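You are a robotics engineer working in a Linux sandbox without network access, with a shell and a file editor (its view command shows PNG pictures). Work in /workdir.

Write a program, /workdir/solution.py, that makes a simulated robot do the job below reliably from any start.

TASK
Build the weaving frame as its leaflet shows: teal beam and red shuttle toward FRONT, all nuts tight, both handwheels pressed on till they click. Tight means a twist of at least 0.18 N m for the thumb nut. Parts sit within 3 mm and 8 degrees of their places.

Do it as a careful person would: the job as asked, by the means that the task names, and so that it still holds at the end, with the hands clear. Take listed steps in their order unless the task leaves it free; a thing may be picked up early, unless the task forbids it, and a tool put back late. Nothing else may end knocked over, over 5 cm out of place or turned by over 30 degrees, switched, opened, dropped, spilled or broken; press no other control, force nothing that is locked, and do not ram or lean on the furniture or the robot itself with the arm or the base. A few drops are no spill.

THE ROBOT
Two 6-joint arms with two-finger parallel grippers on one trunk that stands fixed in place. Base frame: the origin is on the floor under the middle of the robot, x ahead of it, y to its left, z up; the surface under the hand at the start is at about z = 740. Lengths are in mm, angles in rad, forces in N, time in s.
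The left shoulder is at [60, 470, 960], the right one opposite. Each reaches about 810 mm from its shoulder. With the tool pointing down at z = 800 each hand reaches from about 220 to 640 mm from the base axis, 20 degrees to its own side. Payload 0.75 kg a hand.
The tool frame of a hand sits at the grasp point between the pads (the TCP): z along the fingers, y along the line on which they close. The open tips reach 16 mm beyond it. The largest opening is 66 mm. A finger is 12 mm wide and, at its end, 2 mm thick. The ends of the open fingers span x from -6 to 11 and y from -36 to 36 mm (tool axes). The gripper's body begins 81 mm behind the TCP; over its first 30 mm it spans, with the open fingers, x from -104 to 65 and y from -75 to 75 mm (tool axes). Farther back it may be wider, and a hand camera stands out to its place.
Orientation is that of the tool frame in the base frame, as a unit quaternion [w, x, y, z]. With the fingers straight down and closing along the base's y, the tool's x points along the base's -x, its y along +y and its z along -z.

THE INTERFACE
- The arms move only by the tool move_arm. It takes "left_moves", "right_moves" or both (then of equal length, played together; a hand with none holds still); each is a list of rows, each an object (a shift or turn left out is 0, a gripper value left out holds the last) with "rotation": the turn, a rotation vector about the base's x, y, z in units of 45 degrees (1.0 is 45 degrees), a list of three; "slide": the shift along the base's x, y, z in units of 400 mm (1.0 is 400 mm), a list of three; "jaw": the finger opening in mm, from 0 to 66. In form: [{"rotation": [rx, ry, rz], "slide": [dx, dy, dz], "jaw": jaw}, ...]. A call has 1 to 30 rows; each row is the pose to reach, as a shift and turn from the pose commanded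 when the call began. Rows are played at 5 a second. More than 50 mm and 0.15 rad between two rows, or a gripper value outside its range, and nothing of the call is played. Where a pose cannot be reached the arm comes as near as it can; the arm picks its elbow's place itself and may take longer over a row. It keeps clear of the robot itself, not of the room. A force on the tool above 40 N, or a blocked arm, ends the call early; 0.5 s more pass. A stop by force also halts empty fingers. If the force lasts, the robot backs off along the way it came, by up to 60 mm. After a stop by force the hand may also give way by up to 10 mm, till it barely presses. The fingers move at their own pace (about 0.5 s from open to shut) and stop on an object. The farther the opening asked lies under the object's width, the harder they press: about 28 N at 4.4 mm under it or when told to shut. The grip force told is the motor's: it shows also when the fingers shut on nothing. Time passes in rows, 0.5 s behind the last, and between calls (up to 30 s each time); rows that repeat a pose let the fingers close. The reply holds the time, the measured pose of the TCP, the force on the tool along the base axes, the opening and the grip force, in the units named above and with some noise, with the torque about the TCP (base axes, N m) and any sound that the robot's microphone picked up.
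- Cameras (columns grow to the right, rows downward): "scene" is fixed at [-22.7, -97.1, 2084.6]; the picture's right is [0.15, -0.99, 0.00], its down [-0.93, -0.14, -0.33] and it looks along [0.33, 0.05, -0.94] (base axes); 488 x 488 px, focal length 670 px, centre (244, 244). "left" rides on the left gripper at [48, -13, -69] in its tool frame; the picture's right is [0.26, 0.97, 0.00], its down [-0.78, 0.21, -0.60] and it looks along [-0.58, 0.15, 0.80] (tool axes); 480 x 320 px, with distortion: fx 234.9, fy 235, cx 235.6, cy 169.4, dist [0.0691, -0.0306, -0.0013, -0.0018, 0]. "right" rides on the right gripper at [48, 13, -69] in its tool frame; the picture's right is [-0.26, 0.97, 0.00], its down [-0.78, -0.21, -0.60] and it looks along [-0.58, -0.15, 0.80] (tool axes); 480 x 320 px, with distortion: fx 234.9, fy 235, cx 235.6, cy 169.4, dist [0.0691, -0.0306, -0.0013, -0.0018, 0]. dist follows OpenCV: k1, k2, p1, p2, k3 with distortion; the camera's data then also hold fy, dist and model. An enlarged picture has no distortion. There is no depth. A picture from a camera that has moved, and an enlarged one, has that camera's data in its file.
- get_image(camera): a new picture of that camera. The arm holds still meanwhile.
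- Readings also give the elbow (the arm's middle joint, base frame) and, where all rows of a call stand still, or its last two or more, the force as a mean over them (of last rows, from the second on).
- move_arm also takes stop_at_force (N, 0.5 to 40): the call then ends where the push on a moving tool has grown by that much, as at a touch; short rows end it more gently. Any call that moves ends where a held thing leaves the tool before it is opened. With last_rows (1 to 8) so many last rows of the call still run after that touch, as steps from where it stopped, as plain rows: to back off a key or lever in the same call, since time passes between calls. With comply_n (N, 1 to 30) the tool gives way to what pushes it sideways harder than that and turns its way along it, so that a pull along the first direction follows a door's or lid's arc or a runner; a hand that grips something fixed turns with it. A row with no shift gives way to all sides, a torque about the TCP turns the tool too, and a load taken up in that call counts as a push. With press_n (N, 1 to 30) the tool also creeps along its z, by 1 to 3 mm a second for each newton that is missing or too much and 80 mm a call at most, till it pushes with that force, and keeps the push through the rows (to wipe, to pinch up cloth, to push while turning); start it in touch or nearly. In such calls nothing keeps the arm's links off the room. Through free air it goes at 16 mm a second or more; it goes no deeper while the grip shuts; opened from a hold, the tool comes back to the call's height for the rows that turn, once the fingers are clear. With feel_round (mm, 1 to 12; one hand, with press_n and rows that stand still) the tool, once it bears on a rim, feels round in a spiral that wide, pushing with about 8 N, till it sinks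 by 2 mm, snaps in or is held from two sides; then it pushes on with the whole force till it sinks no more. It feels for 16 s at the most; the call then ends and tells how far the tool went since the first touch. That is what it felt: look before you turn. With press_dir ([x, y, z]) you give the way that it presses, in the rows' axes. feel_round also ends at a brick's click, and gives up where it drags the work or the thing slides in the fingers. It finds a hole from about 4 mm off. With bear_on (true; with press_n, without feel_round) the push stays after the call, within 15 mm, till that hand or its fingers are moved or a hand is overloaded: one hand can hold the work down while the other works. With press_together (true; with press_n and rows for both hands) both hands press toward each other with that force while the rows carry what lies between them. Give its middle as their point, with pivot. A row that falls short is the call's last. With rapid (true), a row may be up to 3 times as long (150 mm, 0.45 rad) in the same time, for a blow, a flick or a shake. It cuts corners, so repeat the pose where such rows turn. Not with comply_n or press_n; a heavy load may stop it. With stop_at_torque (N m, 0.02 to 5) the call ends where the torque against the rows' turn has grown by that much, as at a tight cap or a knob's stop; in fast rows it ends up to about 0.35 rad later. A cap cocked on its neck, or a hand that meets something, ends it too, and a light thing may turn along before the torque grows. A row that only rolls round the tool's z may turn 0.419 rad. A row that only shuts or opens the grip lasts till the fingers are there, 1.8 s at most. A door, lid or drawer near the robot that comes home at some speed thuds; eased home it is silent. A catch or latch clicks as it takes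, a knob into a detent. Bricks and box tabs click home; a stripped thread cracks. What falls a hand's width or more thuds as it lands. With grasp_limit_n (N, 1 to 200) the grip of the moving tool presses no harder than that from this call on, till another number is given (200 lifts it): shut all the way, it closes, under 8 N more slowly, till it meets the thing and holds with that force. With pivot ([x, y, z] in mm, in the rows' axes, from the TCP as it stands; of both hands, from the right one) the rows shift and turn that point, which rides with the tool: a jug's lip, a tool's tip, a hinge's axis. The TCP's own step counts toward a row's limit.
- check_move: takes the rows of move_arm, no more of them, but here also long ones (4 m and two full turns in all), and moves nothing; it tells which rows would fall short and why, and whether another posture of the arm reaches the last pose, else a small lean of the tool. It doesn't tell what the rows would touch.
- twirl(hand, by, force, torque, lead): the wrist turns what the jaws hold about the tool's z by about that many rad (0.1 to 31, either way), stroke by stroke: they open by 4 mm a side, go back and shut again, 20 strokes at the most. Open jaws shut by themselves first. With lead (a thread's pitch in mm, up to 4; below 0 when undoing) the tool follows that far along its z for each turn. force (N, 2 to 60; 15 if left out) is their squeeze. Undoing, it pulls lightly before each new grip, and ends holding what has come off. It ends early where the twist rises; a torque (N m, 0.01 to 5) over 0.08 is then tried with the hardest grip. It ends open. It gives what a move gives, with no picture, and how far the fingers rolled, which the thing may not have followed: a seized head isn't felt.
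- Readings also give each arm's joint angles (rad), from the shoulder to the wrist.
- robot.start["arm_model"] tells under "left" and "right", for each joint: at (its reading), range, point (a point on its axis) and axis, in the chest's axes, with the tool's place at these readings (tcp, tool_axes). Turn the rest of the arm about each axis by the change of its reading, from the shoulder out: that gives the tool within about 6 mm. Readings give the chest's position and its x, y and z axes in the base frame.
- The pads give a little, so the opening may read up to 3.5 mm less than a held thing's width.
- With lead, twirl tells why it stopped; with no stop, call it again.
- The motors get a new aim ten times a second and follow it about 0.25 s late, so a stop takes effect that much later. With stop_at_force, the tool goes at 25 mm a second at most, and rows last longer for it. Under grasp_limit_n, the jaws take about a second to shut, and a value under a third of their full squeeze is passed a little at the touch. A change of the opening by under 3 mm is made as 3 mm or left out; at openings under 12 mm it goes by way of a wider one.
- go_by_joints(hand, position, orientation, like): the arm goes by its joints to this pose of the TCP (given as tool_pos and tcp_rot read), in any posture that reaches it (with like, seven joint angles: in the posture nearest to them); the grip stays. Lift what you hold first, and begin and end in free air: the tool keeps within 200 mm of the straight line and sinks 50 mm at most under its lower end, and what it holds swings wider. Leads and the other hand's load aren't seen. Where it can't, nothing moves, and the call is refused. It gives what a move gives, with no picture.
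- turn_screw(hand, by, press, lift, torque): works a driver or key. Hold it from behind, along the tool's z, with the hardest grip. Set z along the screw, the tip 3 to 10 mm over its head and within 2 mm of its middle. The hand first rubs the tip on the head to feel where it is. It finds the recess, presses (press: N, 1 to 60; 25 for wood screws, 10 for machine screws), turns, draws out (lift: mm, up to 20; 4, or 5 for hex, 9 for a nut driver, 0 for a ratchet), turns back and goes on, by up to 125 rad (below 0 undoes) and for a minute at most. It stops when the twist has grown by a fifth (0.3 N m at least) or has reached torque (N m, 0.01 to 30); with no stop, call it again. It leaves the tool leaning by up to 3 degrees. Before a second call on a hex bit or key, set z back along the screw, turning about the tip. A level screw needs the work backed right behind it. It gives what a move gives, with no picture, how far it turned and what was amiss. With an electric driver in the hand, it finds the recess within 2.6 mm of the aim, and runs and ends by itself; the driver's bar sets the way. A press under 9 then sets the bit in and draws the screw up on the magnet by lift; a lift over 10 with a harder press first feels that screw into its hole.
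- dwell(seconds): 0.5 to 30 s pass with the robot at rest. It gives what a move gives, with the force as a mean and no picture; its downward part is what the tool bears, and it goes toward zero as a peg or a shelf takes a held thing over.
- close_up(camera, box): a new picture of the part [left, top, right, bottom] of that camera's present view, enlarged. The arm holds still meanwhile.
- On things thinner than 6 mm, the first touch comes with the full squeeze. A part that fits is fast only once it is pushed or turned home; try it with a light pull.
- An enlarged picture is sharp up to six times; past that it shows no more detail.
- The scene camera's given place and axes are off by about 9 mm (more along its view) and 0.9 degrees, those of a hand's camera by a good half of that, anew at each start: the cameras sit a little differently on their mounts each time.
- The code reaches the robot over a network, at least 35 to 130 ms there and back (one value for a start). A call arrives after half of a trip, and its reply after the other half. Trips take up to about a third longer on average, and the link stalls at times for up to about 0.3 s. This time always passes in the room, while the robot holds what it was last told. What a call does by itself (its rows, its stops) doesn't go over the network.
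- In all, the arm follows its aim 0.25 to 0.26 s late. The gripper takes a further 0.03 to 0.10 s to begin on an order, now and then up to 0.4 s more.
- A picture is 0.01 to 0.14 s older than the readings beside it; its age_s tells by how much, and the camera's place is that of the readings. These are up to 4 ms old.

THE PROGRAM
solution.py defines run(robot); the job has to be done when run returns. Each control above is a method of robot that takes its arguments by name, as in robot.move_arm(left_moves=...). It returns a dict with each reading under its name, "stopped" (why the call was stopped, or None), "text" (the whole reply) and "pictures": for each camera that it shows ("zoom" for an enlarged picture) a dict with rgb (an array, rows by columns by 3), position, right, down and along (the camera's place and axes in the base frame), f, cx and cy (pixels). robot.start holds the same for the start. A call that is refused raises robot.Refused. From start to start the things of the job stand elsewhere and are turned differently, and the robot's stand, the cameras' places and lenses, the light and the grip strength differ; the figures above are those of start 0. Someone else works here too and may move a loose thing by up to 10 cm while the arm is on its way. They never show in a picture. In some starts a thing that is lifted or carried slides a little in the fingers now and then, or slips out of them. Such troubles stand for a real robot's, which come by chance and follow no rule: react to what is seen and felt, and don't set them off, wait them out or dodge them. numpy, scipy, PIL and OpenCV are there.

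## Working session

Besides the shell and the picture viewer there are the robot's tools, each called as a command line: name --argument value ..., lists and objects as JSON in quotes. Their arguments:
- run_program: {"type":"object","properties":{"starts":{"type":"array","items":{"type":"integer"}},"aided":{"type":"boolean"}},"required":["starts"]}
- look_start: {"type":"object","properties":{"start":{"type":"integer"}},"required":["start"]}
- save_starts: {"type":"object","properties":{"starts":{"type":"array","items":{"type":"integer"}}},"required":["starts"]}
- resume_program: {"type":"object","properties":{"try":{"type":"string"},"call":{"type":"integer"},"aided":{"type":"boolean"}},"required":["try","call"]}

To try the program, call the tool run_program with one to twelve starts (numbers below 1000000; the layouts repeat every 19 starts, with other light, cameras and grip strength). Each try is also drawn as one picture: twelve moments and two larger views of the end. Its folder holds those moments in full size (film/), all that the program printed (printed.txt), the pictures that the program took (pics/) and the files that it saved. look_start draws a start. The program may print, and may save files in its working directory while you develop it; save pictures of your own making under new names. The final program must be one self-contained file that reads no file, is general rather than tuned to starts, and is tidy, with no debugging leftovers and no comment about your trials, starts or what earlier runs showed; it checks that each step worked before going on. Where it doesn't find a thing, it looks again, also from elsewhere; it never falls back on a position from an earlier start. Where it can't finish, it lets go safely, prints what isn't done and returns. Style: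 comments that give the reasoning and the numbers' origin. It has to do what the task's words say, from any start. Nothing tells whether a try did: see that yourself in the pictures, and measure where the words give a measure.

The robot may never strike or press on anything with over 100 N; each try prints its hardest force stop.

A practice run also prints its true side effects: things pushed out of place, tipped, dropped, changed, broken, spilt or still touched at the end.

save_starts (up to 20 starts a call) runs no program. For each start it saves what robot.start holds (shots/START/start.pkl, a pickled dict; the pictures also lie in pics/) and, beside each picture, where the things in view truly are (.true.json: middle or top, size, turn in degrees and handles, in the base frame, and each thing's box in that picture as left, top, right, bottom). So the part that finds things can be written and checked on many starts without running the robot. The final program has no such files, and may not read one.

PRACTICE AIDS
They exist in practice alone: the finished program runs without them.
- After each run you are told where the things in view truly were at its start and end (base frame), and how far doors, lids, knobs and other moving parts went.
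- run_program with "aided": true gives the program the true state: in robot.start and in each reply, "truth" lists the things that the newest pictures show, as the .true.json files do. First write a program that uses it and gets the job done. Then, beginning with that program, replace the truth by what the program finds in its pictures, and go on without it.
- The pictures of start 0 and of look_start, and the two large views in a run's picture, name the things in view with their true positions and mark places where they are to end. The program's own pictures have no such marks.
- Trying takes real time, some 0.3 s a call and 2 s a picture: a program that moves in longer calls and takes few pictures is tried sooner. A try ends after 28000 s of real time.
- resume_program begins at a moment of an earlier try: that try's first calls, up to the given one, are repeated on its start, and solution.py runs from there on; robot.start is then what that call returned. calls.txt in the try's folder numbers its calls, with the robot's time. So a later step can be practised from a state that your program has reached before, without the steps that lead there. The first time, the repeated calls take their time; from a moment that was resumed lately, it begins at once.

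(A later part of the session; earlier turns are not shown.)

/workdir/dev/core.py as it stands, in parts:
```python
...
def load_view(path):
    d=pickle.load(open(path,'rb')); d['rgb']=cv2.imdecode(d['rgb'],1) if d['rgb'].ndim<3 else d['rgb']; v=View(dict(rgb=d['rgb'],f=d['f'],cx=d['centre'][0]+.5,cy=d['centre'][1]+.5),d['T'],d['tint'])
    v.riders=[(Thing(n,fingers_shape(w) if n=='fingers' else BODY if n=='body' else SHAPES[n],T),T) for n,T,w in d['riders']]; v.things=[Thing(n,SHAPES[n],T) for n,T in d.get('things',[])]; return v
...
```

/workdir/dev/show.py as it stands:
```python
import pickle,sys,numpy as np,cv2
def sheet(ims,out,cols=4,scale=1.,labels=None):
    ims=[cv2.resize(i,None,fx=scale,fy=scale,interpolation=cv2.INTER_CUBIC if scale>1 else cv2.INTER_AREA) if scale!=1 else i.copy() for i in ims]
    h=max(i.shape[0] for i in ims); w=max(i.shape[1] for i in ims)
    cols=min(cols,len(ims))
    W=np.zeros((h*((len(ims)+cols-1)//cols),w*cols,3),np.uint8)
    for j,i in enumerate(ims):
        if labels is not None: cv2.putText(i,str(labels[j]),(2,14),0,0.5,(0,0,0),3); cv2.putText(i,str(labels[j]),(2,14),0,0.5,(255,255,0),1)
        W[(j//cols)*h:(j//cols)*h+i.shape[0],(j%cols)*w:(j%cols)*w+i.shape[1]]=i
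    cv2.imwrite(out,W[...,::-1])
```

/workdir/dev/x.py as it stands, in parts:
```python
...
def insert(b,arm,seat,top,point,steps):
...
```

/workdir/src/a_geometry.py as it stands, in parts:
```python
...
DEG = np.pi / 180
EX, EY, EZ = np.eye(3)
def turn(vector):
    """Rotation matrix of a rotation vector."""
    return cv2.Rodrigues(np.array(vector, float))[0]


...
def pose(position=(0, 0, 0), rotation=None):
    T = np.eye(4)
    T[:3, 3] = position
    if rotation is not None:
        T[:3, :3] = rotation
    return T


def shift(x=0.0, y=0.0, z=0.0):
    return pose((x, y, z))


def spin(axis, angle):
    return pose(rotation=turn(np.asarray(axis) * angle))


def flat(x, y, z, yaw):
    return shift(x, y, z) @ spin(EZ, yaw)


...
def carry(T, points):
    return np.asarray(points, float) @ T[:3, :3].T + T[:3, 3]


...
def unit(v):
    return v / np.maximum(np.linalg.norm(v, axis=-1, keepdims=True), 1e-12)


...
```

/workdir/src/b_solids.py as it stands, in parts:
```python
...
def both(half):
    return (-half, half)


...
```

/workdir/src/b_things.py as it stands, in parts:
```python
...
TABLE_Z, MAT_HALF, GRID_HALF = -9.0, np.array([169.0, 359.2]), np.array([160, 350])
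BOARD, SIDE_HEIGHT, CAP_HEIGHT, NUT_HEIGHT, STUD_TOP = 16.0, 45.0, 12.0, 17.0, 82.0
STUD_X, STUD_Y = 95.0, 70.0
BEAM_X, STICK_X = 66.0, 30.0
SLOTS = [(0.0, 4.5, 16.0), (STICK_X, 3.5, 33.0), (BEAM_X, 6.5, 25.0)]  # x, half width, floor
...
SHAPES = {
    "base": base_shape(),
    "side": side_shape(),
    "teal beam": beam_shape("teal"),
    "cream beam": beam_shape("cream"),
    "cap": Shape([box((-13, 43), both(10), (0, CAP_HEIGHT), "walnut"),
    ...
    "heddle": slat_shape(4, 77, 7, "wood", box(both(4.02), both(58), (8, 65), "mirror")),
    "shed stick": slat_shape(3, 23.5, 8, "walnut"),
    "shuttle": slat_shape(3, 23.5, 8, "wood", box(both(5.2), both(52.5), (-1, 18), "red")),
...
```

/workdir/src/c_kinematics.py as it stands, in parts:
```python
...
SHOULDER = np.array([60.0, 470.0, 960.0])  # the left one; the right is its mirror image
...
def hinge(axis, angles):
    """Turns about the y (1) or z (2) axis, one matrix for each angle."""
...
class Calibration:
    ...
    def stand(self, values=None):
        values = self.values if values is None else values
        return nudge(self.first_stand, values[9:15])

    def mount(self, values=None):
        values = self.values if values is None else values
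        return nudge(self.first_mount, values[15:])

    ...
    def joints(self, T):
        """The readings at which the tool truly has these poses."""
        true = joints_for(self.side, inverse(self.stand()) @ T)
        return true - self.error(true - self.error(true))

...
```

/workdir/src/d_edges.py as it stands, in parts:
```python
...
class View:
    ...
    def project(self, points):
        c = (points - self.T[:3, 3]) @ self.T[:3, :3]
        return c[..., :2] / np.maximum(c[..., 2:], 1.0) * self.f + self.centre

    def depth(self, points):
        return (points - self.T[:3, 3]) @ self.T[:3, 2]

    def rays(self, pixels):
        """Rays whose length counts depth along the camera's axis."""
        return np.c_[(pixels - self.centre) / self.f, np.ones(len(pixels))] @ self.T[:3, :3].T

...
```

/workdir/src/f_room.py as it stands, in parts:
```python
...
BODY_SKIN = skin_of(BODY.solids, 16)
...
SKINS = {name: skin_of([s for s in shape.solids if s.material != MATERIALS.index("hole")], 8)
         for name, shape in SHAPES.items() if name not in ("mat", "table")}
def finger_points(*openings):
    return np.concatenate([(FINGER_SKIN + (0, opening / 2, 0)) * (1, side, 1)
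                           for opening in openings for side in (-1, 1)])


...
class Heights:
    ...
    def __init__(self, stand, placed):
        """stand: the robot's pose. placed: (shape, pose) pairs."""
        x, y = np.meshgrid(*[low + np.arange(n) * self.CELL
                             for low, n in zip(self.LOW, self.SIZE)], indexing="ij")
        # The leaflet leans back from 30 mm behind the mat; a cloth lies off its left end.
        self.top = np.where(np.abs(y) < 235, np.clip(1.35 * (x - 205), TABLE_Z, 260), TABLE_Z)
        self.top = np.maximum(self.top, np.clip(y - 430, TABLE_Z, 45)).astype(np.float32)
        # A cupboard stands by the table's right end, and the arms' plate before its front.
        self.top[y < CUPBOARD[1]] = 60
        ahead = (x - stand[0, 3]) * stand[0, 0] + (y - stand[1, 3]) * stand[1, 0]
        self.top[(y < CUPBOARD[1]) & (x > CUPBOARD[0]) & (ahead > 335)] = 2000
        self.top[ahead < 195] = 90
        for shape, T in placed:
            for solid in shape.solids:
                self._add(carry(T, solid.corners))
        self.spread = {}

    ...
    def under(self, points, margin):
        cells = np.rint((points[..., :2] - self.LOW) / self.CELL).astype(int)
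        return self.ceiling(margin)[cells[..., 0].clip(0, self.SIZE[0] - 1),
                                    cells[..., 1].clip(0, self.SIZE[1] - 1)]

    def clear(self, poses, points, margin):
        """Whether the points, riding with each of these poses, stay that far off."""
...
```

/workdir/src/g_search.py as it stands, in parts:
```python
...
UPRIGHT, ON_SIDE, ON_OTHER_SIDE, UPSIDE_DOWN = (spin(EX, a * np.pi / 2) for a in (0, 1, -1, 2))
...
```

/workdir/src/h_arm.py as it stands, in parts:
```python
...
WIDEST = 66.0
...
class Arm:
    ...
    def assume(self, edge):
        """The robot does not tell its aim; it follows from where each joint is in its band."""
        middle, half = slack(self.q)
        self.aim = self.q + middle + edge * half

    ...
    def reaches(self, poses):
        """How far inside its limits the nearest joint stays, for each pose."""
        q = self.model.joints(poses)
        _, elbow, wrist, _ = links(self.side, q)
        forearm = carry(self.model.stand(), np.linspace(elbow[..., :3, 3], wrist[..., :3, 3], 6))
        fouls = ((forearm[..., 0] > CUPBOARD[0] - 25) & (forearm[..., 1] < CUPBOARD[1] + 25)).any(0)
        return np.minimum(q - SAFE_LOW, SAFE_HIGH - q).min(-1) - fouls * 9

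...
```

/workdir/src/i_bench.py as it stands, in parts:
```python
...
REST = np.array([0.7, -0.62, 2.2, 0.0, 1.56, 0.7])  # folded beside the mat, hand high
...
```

```bash
cd /workdir && cat > src/j_grasps.py <<'E'

# ======================================================================================
# The ways to hold each part, and which of them an arm can use at a given place.
# ======================================================================================

PINCH = np.array([3.4, 0.0, 13.0])  # between the fingertips, 3 mm short of their ends
HOVER = 45.0  # so far off a grasp, the fingers are clear of the part
ALL_ROUND = range(-165, 181, 15)
ASLANT = (-55, -45, -30, -15, 0, 15, 30, 45, 55)
# How far each finger opens beyond the part, the margin that it then keeps from other things,
# and the cost of that. Costs count in about a half of what it takes to move a part once.
PLAYS = [(9.0, 3.5, 0.0), (6.0, 2.0, 0.3), (4.0, 2.0, 0.6), (3.0, 0.8, 1.2)]


def grasps_at(point, closing, width, leans, deeper=0.0, cost=0.0):
    """Tool poses that pinch a part at a point, leaning about the closing line by so many
    degrees, with the camera on either side. Round parts are taken deeper in the fingers."""
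    for lean, flip in itertools.product(leans, (1, -1)):
        pointing = turn(closing * lean * DEG) @ (EY if closing[2] else -EZ)
        axes = np.c_[np.cross(flip * closing, pointing), flip * closing, pointing]
        yield pose(point - axes @ (PINCH - EZ * deeper), axes), width, cost


class Grasps:
    def __init__(self, name, axis, folds, *families):
        """The part looks the same after each of so many turns about the axis: its twins."""
        self.twins = np.array([spin(axis, 2 * np.pi * k / folds) for k in range(folds)])
        # The gripper's body must keep off the part itself, too.
        kept = [grasp for grasp in itertools.chain(*families) if all(
            (carry(grasp[0], BODY_SKIN) @ s.normals.T - s.offsets).max(1).min() > 6
            for s in SHAPES[name].solids)]
        self.poses, self.widths, self.costs = (np.array(column) for column in zip(*kept))


def beam_grasps(name):
    return Grasps(name, EY, 36, *[grasps_at((0, y, 0), EX, 29, ASLANT[1:-1], 5, abs(y) / 60)
                                  for y in (-25, 0, 25)])


def slat_grasps(name, z, width):
    return Grasps(name, EZ, 2, *[grasps_at((0, y, z), EX, width, ASLANT, 0, abs(y) / 80)
                                 for y in (-40, -20, 0, 20, 40)])


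# A side is held by one of the posts between its slots.
POSTS = [(-46.5, 0.5), (-15.5, 0.0), (15.5, 0.0), (46.5, 0.5)]
GRASPS = {
    "side": Grasps("side", EZ, 2, *[grasps_at((x, 0, 33), EY, 20, ASLANT, 0, cost)
                                    for x, cost in POSTS]),
    "teal beam": beam_grasps("teal beam"),
    "cream beam": beam_grasps("cream beam"),
    # Held by its ends, a cap can be rolled upright.
    "cap": Grasps("cap", EZ, 1, grasps_at((14, 0, 6.5), EY, 20, ALL_ROUND),
                  grasps_at((15, 0, 6.5), EX, 56, ALL_ROUND, 0, 0.4),
                  grasps_at((8, 0, 6), EZ, 12, ALL_ROUND, 0, 0.4)),
    "nut": Grasps("nut", EZ, 12, grasps_at((0, 0, 9), EY, 25.5, ALL_ROUND, 2.5)),
    "wheel": Grasps("wheel", EY, 24, grasps_at((0, 0, 0), EX, 39.8, ALL_ROUND, 3)),
    "heddle": slat_grasps("heddle", 71, 8),
    "shed stick": slat_grasps("shed stick", 19.5, 6),
    "shuttle": slat_grasps("shuttle", 21, 6),
}


def backed_off(tools, distance):
    """Tool poses moved off their grasps, as steeply upward as the fingers' faces allow."""
    closing, moved = tools[..., :3, 1], tools.copy()
    moved[..., :3, 3] += distance * unit(EZ - closing * closing[..., 2:])
    return moved


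def strain(arm, tools):
    """The cost of these tool poses for the arm, regardless of what stands about. It grows
    with the tool's lean, the camera's, and toward the limits of the joints."""
    spare = np.minimum(arm.reaches(tools), arm.reaches(backed_off(tools, HOVER)))
    steep = -tools[:, 2, 2]
    sight = -tools[:, 2, :3] @ unit(PINCH - arm.model.mount()[:3, 3])
    cost = 1.5 * (1 - steep) + 1.2 * (1 - sight) + 0.8 * np.clip(1 - spare / 0.25, 0, 1) ** 2
    return np.where(spare > 0.01, cost, np.inf)


def squeeze(tools, width, heights):
    """The cost of fitting the hand in at these poses, and the opening to come in with."""
    cost, opening = np.full(len(tools), np.inf), np.zeros(len(tools))
    left = np.flatnonzero(heights.clear(tools, BODY_SKIN, 6.0))
    for play, margin, price in PLAYS:
        wide = min(width + 2 * play, WIDEST)
        fits = heights.clear(tools[left], finger_points(wide), margin)
        cost[left[fits]], opening[left[fits]] = price, wide
        left = left[~fits]
    return cost, opening


def holds(arm, name, stances, heights, wanted=True):
    """The cost of holding a part at each stance, by each grasp, as each of its twins.
    Without an arm, only the hand is considered."""
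    grasps = GRASPS[name]
    tools = np.array(stances)[:, None, None] @ (grasps.twins @ grasps.poses[:, None])
    # The tool leans by 57 degrees at the most, and its closing line by 33.
    able = (tools[..., 2, 2] < -0.55) & (np.abs(tools[..., 2, 1]) < 0.55)
    able &= np.asarray(wanted)[..., None]
    cost = np.where(able, grasps.costs[:, None], np.inf)
    if arm is not None and able.any():
        cost[able] += strain(arm, tools[able])
    for width in set(grasps.widths):
        some = np.isfinite(cost) & (grasps.widths == width)[:, None]
        cost[some] += squeeze(tools[some], width, heights)[0]
    return cost


# ======================================================================================
# The leaflet's steps, and planning how a part gets to its seat.
# ======================================================================================

AXLE_Z = BOARD + SLOTS[2][2] + 6  # a beam's stubs, 12 mm thick, lie on the floors of their slots
SIDE_TOP = BOARD + SIDE_HEIGHT
WHEEL_Y = -89.0
CORNERS = list(itertools.product(both(STUD_X), both(STUD_Y)))
STEPS = [
    [("side", shift(0, y, BOARD)) for y in both(STUD_Y)],
    [("teal beam", shift(-BEAM_X, 0, AXLE_Z)), ("cream beam", shift(BEAM_X, 0, AXLE_Z))],
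    [("cap", flat(x, y, SIDE_TOP, np.pi * (x > 0))) for x, y in CORNERS],
    [("nut", shift(x, y, SIDE_TOP + CAP_HEIGHT)) for x, y in CORNERS],
    [("wheel", shift(x, WHEEL_Y, AXLE_Z)) for x in both(BEAM_X)],
    [("heddle", shift(z=BOARD + SLOTS[0][2]))],
    [("shuttle", shift(-STICK_X, 0, BOARD + SLOTS[1][2])),
     ("shed stick", shift(STICK_X, 0, BOARD + SLOTS[1][2]))],
]
# The heddle leaves a finger little room, so the sticks are let go this far above their seats.
LET_GO = {"shuttle": 6.0, "shed stick": 6.0}
# How a part can be set down on the mat for a while, and at what cost.
PARKING = {
    "side": [(UPRIGHT, 0)],
    "cap": [(UPRIGHT, 0), (ON_SIDE, 0.3), (ON_OTHER_SIDE, 0.3)],
    "nut": [(UPRIGHT, 0), (ON_SIDE, 2)],
    "wheel": [(ON_SIDE, 0.5), (ON_OTHER_SIDE, 0.5)],
}
MOVE_COST = 2.0


class Seat:
    def __init__(self, step, name, T):
        self.step, self.name, self.T = step, name, T
        self.part = None

    @property
    def last_held(self):
        """The part's pose when the hand lets go, in the base's frame."""
        return shift(z=LET_GO.get(self.name, 0)) @ self.T

    @property
    def grasps(self):
        """Which grasps will do: a nut is turned about the tool's own axis."""
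        poses = GRASPS[self.name].poses
        return (poses[:, 2, 2] < -0.999) | (self.name != "nut")


class Move:
    """One arm takes a part by a grasp and sets it down at a goal: a seat or a parking place."""

    def __init__(self, cost, arm, part, grasp, twin, goal, seat):
        self.cost, self.arm, self.part, self.goal, self.seat = cost, arm, part, goal, seat
        grasps = GRASPS[part.name]
        self.grasp, self.twin, self.width = grasps.poses[grasp], grasps.twins[twin], grasps.widths[grasp]


def parking_places(name, heights, rng, count):
    """Random free places on the mat, and what it costs to use each."""
    places, costs = [], []
    for rest, cost in PARKING.get(name, ()):
        rest = rest @ pose(-SHAPES[name].middle)
        rest[2, 3] -= carry(rest, SHAPES[name].corners)[:, 2].min()
        points = carry(rest, SKINS[name])
        poses = hinge(2, rng.uniform(-np.pi, np.pi, 12 * count))
        poses[:, :2, 3] = rng.uniform(-1, 1, (len(poses), 2)) * MAT_HALF
        spots = points @ poses[:, :3, :3].swapaxes(1, 2) + poses[:, None, :3, 3]
        free = ((heights.under(spots, 12.0) < 6.5) & (np.abs(spots[..., :2]) < MAT_HALF - 8).all(2))
        chosen = poses[free.all(1)][:int(count / (1 + 2 * cost))]
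        places += list(chosen @ rest)
        costs += [cost] * len(chosen)
    return places, np.array(costs)


def plan_move(bench, part, seats, places=(), prices=()):
    """The first move on the cheapest way of a part to one of the seats, by way of these
    parking places if that helps. With no seats, the way ends at a parking place."""
    heights, name = bench.heights([part]), part.name
    stances = [bench.base.T @ seat.last_held for seat in seats] + list(places)
    taking, setting = [], []
    for arm in bench.arms:
        taking.append(holds(arm, name, [part.T], heights)[0])
        wanted = np.array([seat.grasps for seat in seats] + [np.isfinite(taking[-1]).any(1)] * len(places))
        if len(places) and seats:
            wanted[len(seats):] = True
        elif seats:
            wanted &= np.isfinite(taking[-1]).any(1)
        setting.append(holds(arm, name, stances, heights, wanted).min(2))
    taking, setting = np.array(taking), np.array(setting)  # arm, grasp, twin; arm, stance, grasp
    prices = np.r_[np.zeros(len(seats)), prices]
    to_go = np.where(np.arange(len(stances)) < (len(seats) or len(stances)), 0, np.inf)
    for _ in range(3):
        onward = (setting + (to_go + prices)[:, None]).min(1) + MOVE_COST
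        to_go = np.minimum(to_go, (setting + onward[:, None]).min((0, 2)))
    arriving = setting + (to_go + prices)[:, None] + MOVE_COST
    total = taking + arriving.min(1)[..., None]
    a, grasp, twin = np.unravel_index(total.argmin(), total.shape)
    k = arriving[a, :, grasp].argmin()
    return Move(total.min(), bench.arms[a], part, grasp, twin, stances[k],
                seats[k] if k < len(seats) else None)
E
cat > dev/off.py <<'E'
from core import *
class FakeRobot:
    start={}
def load_bench(path,cls=None,dxy=(0,0)):
    d=pickle.load(open(path,'rb')); cls=cls or Bench
    r=FakeRobot(); r.start={'pictures':{'scene':None}}
    for n in ('left','right'):
        r.start.update({n+'_joint angles':list(np.insert(REST,2,0)),n+'_tcp_rot':[0,0,1,0],n+'_tool_pos':[0,0,0],n+'_width':66,n+'_ft_force':[0,0,0]})
    import core; old=core.find_mat; core.find_mat=lambda *a:pose((480,0,749)); b=cls(r); core.find_mat=old
    for a,s in zip(b.arms,d['arms']):
        a.model.__dict__.update(s['model']); a.model.first_stand=shift(-dxy[0],-dxy[1])@a.model.first_stand; a.q=REST.copy(); a.assume(0)
    for p,s in zip(b.parts,d['parts']): p.T=s['T']
    return b
STATES={0:'021_start0/state/44',7:'021_start7/state/44',13:'021_start13/state/44',8:'012_start8/state/44',1:'023_start20/state/44',2:'023_start21/state/44',3:'023_start22/state/44',4:'023_start23/state/46',5:'023_start24/state/44',6:'023_start25/state/44',9:'023_start28/state/44',10:'023_start29/state/46'}
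def layout(k,cls=None):
    fake={15:(5,(0,50)),18:(13,(-100,0)),12:(2,(0,50)),17:(10,(-50,0)),16:(3,(-50,50))}
    k,d=fake.get(k,(k,(0,0)))
    return load_bench(f'/workdir/runs/{STATES[k]}.pkl',cls,d)
E
cat > dev/t30.py <<'E'
from off import *
for n,g in GRASPS.items(): print(n,len(g.poses),len(g.twins))
for k in [0,1,2,3,4,5,6,7,8,9,10,13,15,18]:
    b=layout(k); t=time.time(); out=[]
    for p in b.parts[1:]:
        h=b.heights([p]); c=[holds(a,p.name,[p.T],h).min() for a in b.arms]
        out.append(f'{p.name[:4]} '+'/'.join(f'{x:.1f}' if np.isfinite(x) else '-' for x in c))
    print(k,round(time.time()-t,1),' '.join(out))
E
cd dev; python3 t30.py
```

```text
side 56 2
teal beam 39 36
cream beam 39 36
cap 144 1
nut 48 12
wheel 48 24
heddle 82 2
shed stick 86 2
shuttle 86 2
0 0.4 side 0.1/- side 0.1/- teal -/0.1 crea -/0.1 hedd -/0.1 shut -/0.1 shed -/0.1 whee -/0.1 whee -/0.1 nut 0.1/- nut 0.1/1.1 nut 0.1/- nut 0.1/0.1 cap 0.1/- cap 0.1/- cap 0.1/- cap -/-
1 0.4 side 0.1/- side 0.1/- teal -/0.1 crea -/0.1 hedd -/0.2 shut -/0.1 shed -/0.1 whee -/0.1 whee -/0.1 nut 0.1/0.1 nut 0.1/0.1 nut 0.1/1.5 nut 0.1/0.6 cap 0.1/- cap 0.1/- cap 0.1/- cap 0.7/-
2 0.4 side 0.1/- side 0.1/- teal -/0.1 crea -/0.1 hedd -/0.1 shut -/0.1 shed -/0.1 whee -/0.1 whee -/0.1 nut 0.1/0.1 nut 0.1/0.1 nut 0.1/- nut 0.1/- cap 0.9/- cap 0.1/- cap 0.1/- cap 0.1/-
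3 0.4 side 0.1/- side 0.1/- teal -/0.1 crea -/0.1 hedd -/0.2 shut -/0.1 shed -/0.1 whee -/0.1 whee -/0.1 nut 0.1/0.1 nut 0.1/1.1 nut 0.1/- nut 0.1/1.5 cap 0.1/- cap 0.1/- cap 0.9/- cap 0.1/-
4 0.4 side 0.5/- side 0.4/- teal -/0.1 crea -/0.2 hedd -/0.1 shut -/0.1 shed -/0.1 whee -/- whee -/- nut 0.1/- nut 0.1/0.1 nut 0.1/0.1 nut 0.1/1.0 cap 0.6/- cap 0.2/- cap 0.1/- cap 0.5/-
5 0.4 side 0.1/- side 0.1/- teal -/0.1 crea -/0.1 hedd -/0.2 shut -/0.1 shed -/0.1 whee -/0.1 whee 1.0/0.1 nut 0.1/0.2 nut 0.1/0.9 nut 0.1/- nut 0.1/- cap 0.9/- cap 0.2/- cap 0.1/- cap 0.1/-
6 0.4 side 0.1/- side 0.2/1.5 teal -/0.1 crea -/0.1 hedd -/0.1 shut -/0.1 shed -/0.1 whee -/0.1 whee -/0.1 nut 0.1/0.1 nut 0.1/- nut 0.1/0.8 nut 0.1/0.1 cap 0.8/- cap 0.7/- cap 0.5/- cap 0.4/-
7 0.4 side 0.1/- side 0.1/- teal -/0.1 crea -/0.1 hedd -/0.1 shut -/0.1 shed -/0.1 whee 1.3/0.1 whee 0.5/0.1 nut 0.1/0.4 nut 0.1/1.2 nut 0.1/- nut 0.1/- cap 0.4/- cap 0.1/- cap 0.1/- cap 0.1/-
8 0.4 side 0.1/- side 0.1/- teal -/0.1 crea -/0.1 hedd -/0.1 shut 1.1/0.1 shed 2.4/0.1 whee 0.5/0.4 whee -/0.4 nut 0.1/- nut 0.1/0.1 nut 0.1/- nut 0.1/- cap 0.5/- cap 0.1/- cap 0.1/- cap 0.1/-
9 0.4 side 0.1/- side 0.1/- teal -/0.1 crea -/0.1 hedd -/0.1 shut 1.2/0.1 shed -/0.1 whee 0.2/0.1 whee 1.1/0.1 nut 0.1/- nut 0.1/0.4 nut 0.1/1.9 nut 0.1/- cap 0.1/- cap 0.1/- cap 0.1/- cap 0.5/-
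10 0.4 side 0.1/0.7 side 0.1/- teal -/0.1 crea -/0.1 hedd -/0.1 shut -/0.1 shed -/0.1 whee -/0.1 whee -/0.1 nut 0.1/0.1 nut 0.1/- nut 0.1/0.4 nut 0.1/1.1 cap 0.1/- cap 0.8/- cap 0.1/- cap 0.1/-
13 0.4 side 0.2/0.5 side 0.1/- teal -/0.1 crea -/0.1 hedd -/0.1 shut -/0.1 shed -/0.1 whee -/0.1 whee -/0.1 nut 0.1/0.1 nut 0.1/1.0 nut 0.1/0.1 nut 0.1/0.2 cap 0.1/- cap 1.8/- cap 0.1/- cap 0.6/-
15 0.4 side 0.1/- side 0.1/- teal -/0.1 crea -/0.1 hedd -/- shut 1.2/0.1 shed -/0.1 whee 0.7/0.1 whee 0.1/0.1 nut 0.1/0.7 nut 0.1/2.2 nut 0.1/- nut 0.1/- cap 0.7/- cap 0.2/- cap 0.1/- cap 0.1/-
18 0.4 side 0.1/0.1 side 0.1/1.2 teal -/0.1 crea -/0.1 hedd -/0.1 shut -/0.1 shed -/0.1 whee -/1.3 whee -/0.7 nut 0.2/0.1 nut 0.1/- nut 0.1/0.1 nut 0.1/0.3 cap 0.1/- cap 0.6/- cap 0.1/- cap 0.9/-
```

```bash
cd /workdir && python3 - <<'E'
import cv2,numpy as np,json
ims=[cv2.resize(cv2.imread(f'shots/{k}/pics/000_scene.png'),None,fx=1.5,fy=1.5,interpolation=cv2.INTER_CUBIC) for k in (18,15)]
cv2.imwrite('pics/a.png',np.hstack(ims))
for k in (18,15): print(json.load(open(f'shots/{k}/pics/000_scene.json')))
E
```

```text
{'position': [-36.6, 57.9, 2108.9], 'right': [-0.3771, -0.9262, 0.0], 'down': [-0.874, 0.3558, -0.331], 'along': [0.3065, -0.1248, -0.9436], 'f': 670.4, 'cx': 244.0, 'cy': 244.0, 'age_s': 0.111}
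{'position': [227.2, 38.4, 1805.9], 'right': [0.1007, -0.9949, 0.0], 'down': [-0.9791, -0.0991, -0.1776], 'along': [0.1767, 0.0179, -0.9841], 'f': 526.3, 'cx': 244.0, 'cy': 244.0, 'age_s': 0.097}
```

View /workdir/pics/a.png

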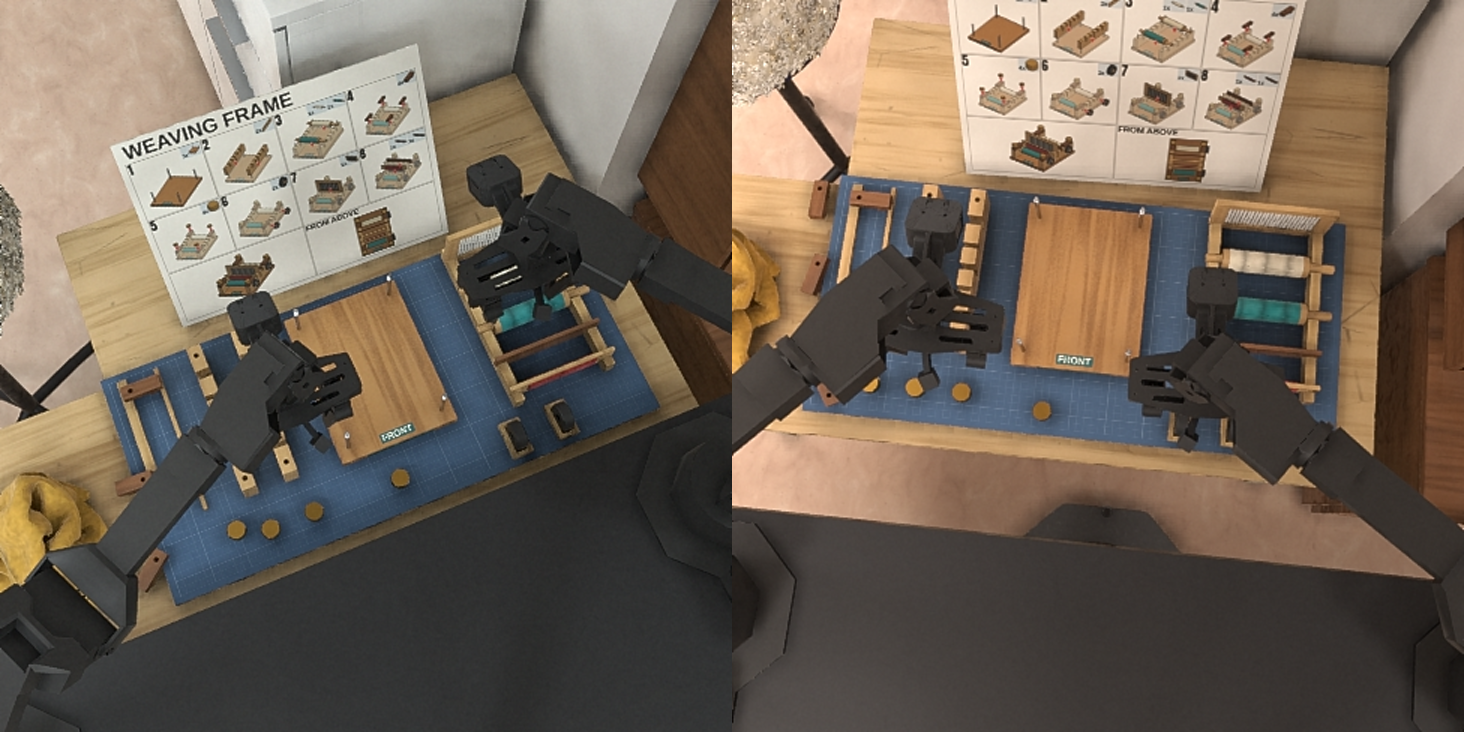

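```bash
cd /workdir/dev && cat > t31.py <<'E'
from off import *
# hand views that contain the plate's front edge
ims=[];lab=[]
for run,k in (('023_start23',4),('012_start8',8),('019_start8',8),('023_start29',10)):
    b=layout(k); S=b.arms[0].model.stand()
    for p in sorted(glob.glob(f'/workdir/runs/{run}/views/*.pkl')):
        v=load_view(p); line=carry(S,np.c_[np.full(200,185),np.linspace(-500,500,200),np.full(200,825)])
        ok=(v.depth(line)>30)&v.holds(v.project(line),10)
        if ok.sum()>12:
            im=np.clip(v.rgb*1.6,0,255).astype(np.uint8).copy()
            for X,Z,c in ((180,830,(255,0,0)),(180,800,(0,255,0)),(180,770,(0,128,255))):
                line=carry(S,np.c_[np.full(200,X),np.linspace(-500,500,200),np.full(200,Z)]); ok=(v.depth(line)>30)
                for u,w in v.project(line[ok]): cv2.circle(im,(int(u),int(w)),1,c,-1)
            ims.append(im); lab.append(run[:3]+p[-7:-4])
print(lab); sheet(ims[:6],'/workdir/pics/a.png',cols=3,labels=lab[:6])
E
python3 t31.py
```

```text
['023001', '023003', '023007', '023009', '023011', '023015', '012001', '012002', '012003', '012007', '012009', '012011', '012015', '019003', '019005', '019010', '023004', '023012']
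```

View /workdir/pics/a.png

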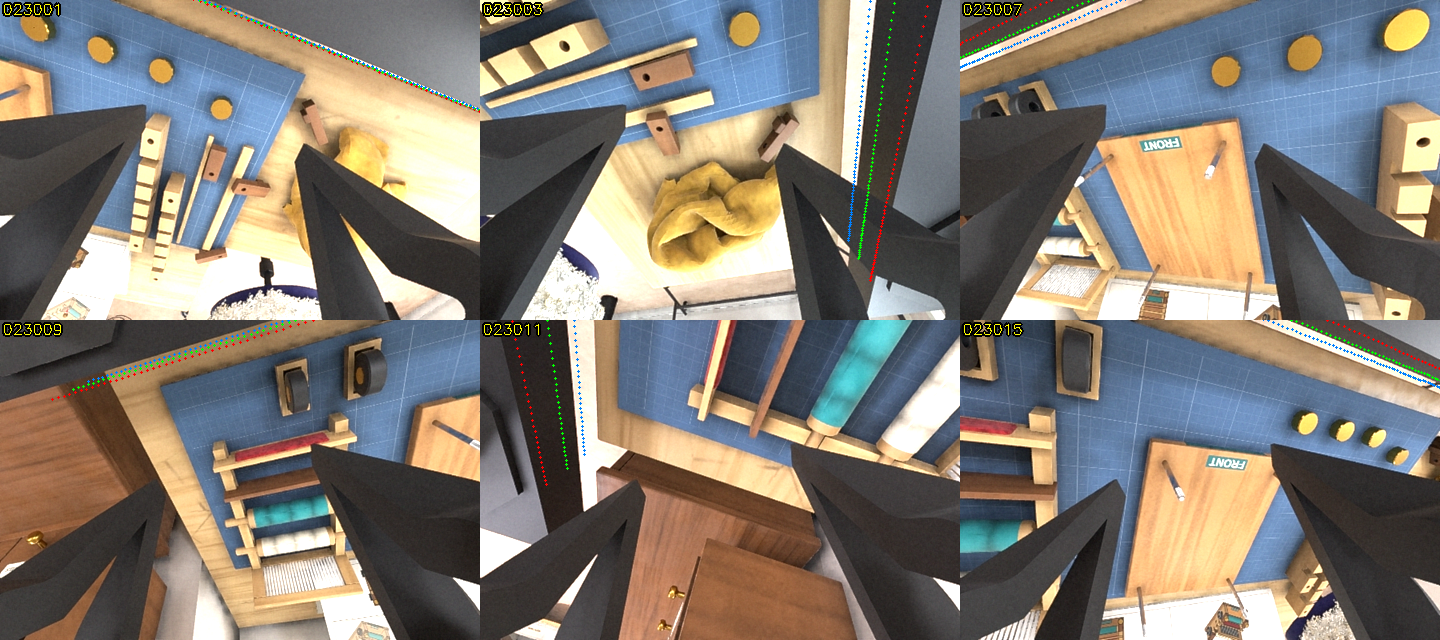

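```bash
cd /workdir && sed -i 's/self.top\[ahead < 195\] = 90/self.top[ahead < 182] = 82/' src/f_room.py && cd dev && cat > t32.py <<'E'
from off import *
for k in (5,15):
    b=layout(k); p=[p for p in b.parts if p.name=='heddle'][0]; a=b.arms[1]; g=GRASPS['heddle']; h=b.heights([p])
    print(k,carry(a.model.stand(),SHOULDER*(1,-1,1)),a.model.values[:6])
    T=(p.T@(g.twins@g.poses[:,None])).reshape(-1,4,4)
    r=a.reaches(T); r2=a.reaches(backed_off(T,45)); sq=squeeze(T,8,h)[0]; q=a.model.joints(T)
    for i in np.argsort(-np.minimum(r,r2))[:6]: print(T[i,:3,3].round(),T[i,:3,2].round(2),T[i,2,0].round(2),r[i].round(2),r2[i].round(2),sq[i],q[i].round(2))
E
python3 t32.py
```

```text
5 [-415.62695925 -492.14947164  209.65645525] [-0.00833564 -0.00272799  0.0005378   0.02177336  0.02305702  0.03286873]
[ 148. -254.   92.] [ 0.01  0.5  -0.87] 0.5 0.2 0.24 0.0 [0.25 0.99 0.78 0.5  1.25 1.65]
[ 148. -254.   92.] [ 0.01  0.5  -0.87] 0.5 0.2 0.24 0.0 [0.25 0.99 0.78 0.5  1.25 1.65]
[ 148. -248.   95.] [ 0.01  0.5  -0.87] -0.5 0.19 0.23 0.0 [ 0.26  1.    0.76  0.5   1.25 -1.48]
[ 148. -248.   95.] [ 0.01  0.5  -0.87] -0.5 0.19 0.23 0.0 [ 0.26  1.    0.76  0.5   1.25 -1.48]
[ 148. -234.   92.] [ 0.01  0.5  -0.87] 0.5 0.17 0.19 0.0 [0.28 1.02 0.71 0.5  1.26 1.69]
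[ 148. -234.   92.] [ 0.01  0.5  -0.87] 0.5 0.17 0.19 0.0 [0.28 1.02 0.71 0.5  1.26 1.69]
15 [-415.62695925 -542.14947164  209.65645525] [-0.00833564 -0.00272799  0.0005378   0.02177336  0.02305702  0.03286873]
[ 148. -192.   87.] [ 0.01 -0.82 -0.57] 0.82 -0.25 -0.25 inf [ 0.75  1.39  0.2  -0.84  2.12 -1.1 ]
[ 148. -192.   87.] [ 0.01 -0.82 -0.57] 0.82 -0.25 -0.25 inf [ 0.75  1.39  0.2  -0.84  2.12 -1.1 ]
[ 148. -196.   92.] [ 0.01 -0.82 -0.57] -0.82 -0.25 -0.25 0.0 [ 0.74  1.38  0.2  -0.84  2.12  2.03]
[ 148. -196.   92.] [ 0.01 -0.82 -0.57] -0.82 -0.25 -0.25 0.0 [ 0.74  1.38  0.2  -0.84  2.12  2.03]
[ 148. -212.   87.] [ 0.01 -0.82 -0.57] 0.82 -0.25 -0.25 inf [ 0.73  1.39  0.2  -0.84  2.11 -1.12]
[ 148. -212.   87.] [ 0.01 -0.82 -0.57] 0.82 -0.25 -0.25 inf [ 0.73  1.39  0.2  -0.84  2.11 -1.12]
```

```bash
cd /workdir/dev && cat > t33.py <<'E'
from off import *
ims=[];lab=[]
for run,n in (('023_start23',11),('023_start23',9),('023_start24',11),('023_start24',10),('023_start24',13),('023_start24',12)):
    v=load_view(f'/workdir/runs/{run}/views/{n:03d}.pkl'); im=np.clip(v.rgb*1.4,0,255).astype(np.uint8).copy()
    for a,b_,c in (((-40,-460,-10),(-40,-460,400),(0,255,0)),((-205,-420,-9),(420,-420,-9),(255,255,0)),((-40,-460,60),(400,-460,60),(0,255,255))):
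        line=np.linspace(a,b_,42); ok=(v.depth(line)>30)
        for u,w in v.project(line[ok]): cv2.circle(im,(int(u),int(w)),1,c,-1)
    ims.append(im); lab.append(f'{run[-2:]} {n} {v.T[:3,3].round()}')
sheet(ims,'/workdir/pics/a.png',cols=3,labels=lab)
E
python3 t33.py
```

```text
(no output)
```

View /workdir/pics/a.png

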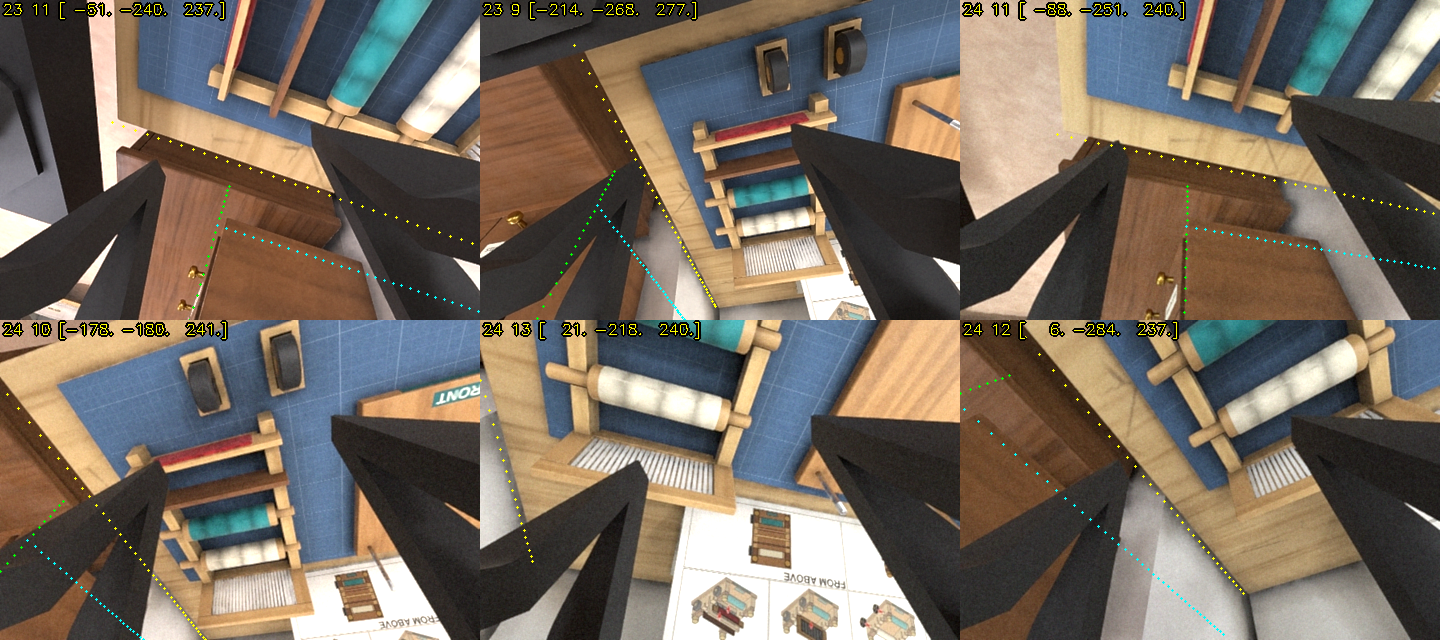

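```bash
cd /workdir/dev && cat > t34.py <<'E'
from off import *
ims=[];lab=[]
for run,n in (('023_start23',11),('023_start24',11),('023_start24',12),('023_start23',12)):
    v=load_view(f'/workdir/runs/{run}/views/{n:03d}.pkl'); im=cv2.resize(np.clip(v.rgb*2.0,0,255).astype(np.uint8),None,fx=1.5,fy=1.5,interpolation=cv2.INTER_CUBIC)
    ims.append(im); lab.append(f'{run[-2:]} {n} {v.T[:3,3].round()}')
sheet(ims,'/workdir/pics/a.png',cols=2,labels=lab)
E
python3 t34.py
```

```text
(no output)
```

View /workdir/pics/a.png

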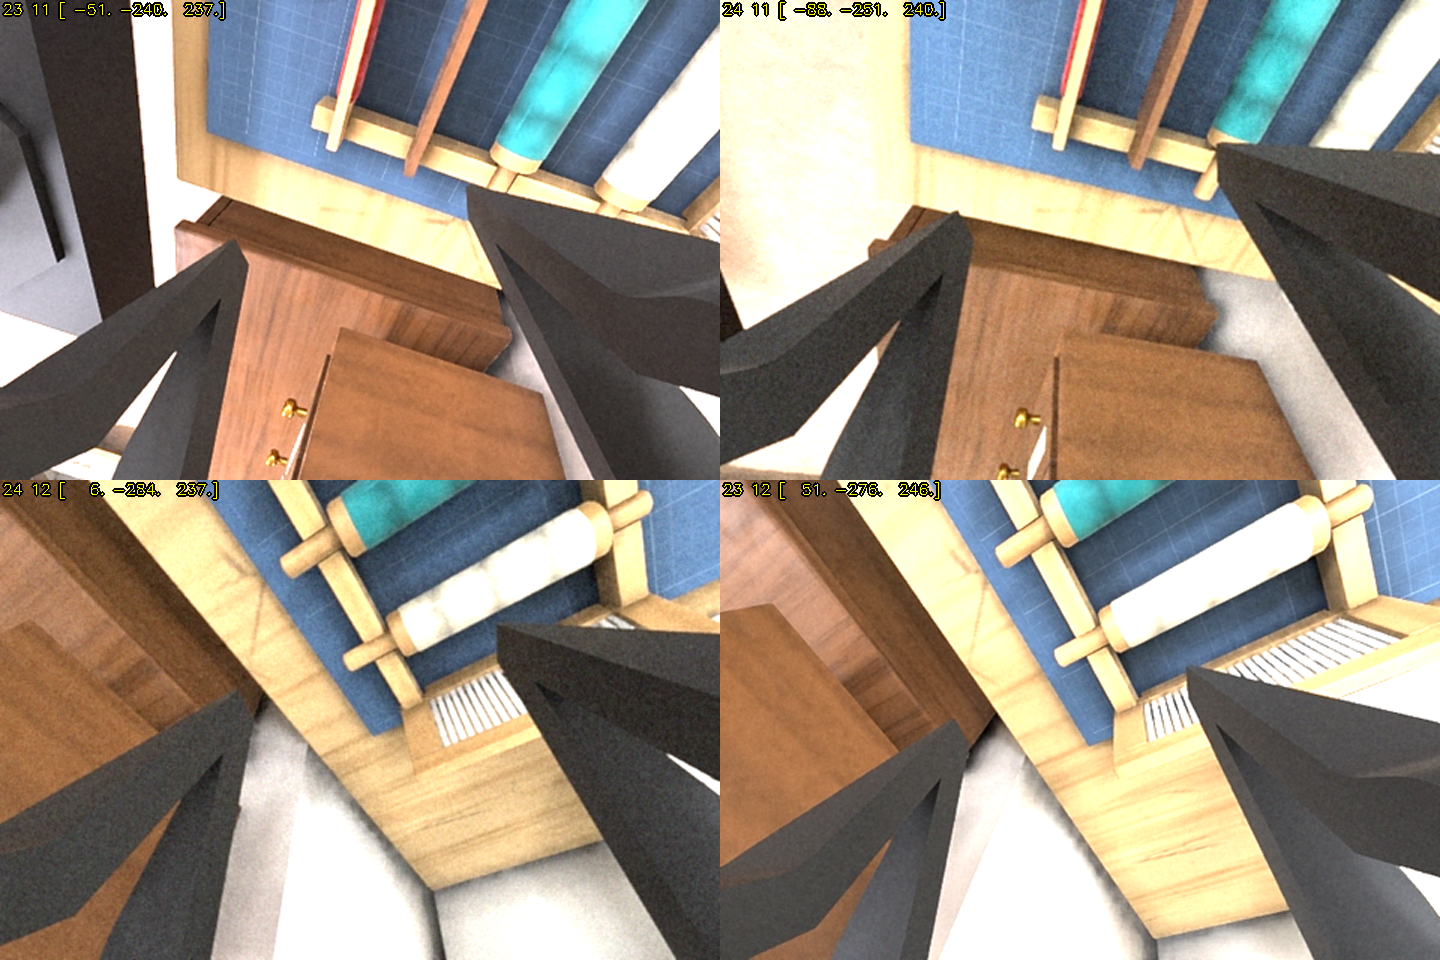

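```bash
cd /workdir/dev && cat > t35.py <<'E'
from off import *
V=[load_view(f'/workdir/runs/{run}/views/{n:03d}.pkl') for run,n in (('023_start23',11),('023_start24',11),('023_start24',12),('023_start23',12))]
def tri(obs):
    A=np.zeros((3,3));c=np.zeros(3)
    for k,(u,w) in obs:
        v=V[k]; d=unit(v.rays(np.array([[u-720*(k%2),w-480*(k//2)]])/1.5)[0]); M=np.eye(3)-np.outer(d,d); A+=M; c+=M@v.T[:3,3]
    p=np.linalg.solve(A,c); return p.round(),[(V[k].project(p)*1.5+(720*(k%2),480*(k//2))-o).round() for k,o in obs]
print('hutch front foot',tri([(0,(341,328)),(1,(1060,334)),(2,(30,622)),(3,(772,604))]))
print('hutch back foot',tri([(0,(543,393)),(1,(1256,361))]))
print('low top back corner',tri([(0,(511,338)),(1,(1216,318))]))
print('low top front corner',tri([(0,(175,228)),(1,(868,248))]))
print('knob',tri([(0,(290,408)),(1,(1023,418))]))
E
python3 t35.py
```

```text
hutch front foot (array([ -29., -499.,   13.]), [array([-2.,  1.]), array([ 3., -4.]), array([-2.,  0.]), array([-4.,  2.])])
hutch back foot (array([ 180., -506.,    4.]), [array([0., 0.]), array([-0., -0.])])
low top back corner (array([ 171., -523.,  -73.]), [array([-0.,  2.]), array([-0., -2.])])
low top front corner (array([-233., -513.,  -62.]), [array([-0., -1.]), array([0., 1.])])
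knob (array([ -49., -565.,   65.]), [array([-0.,  0.]), array([-0., -0.])])
```

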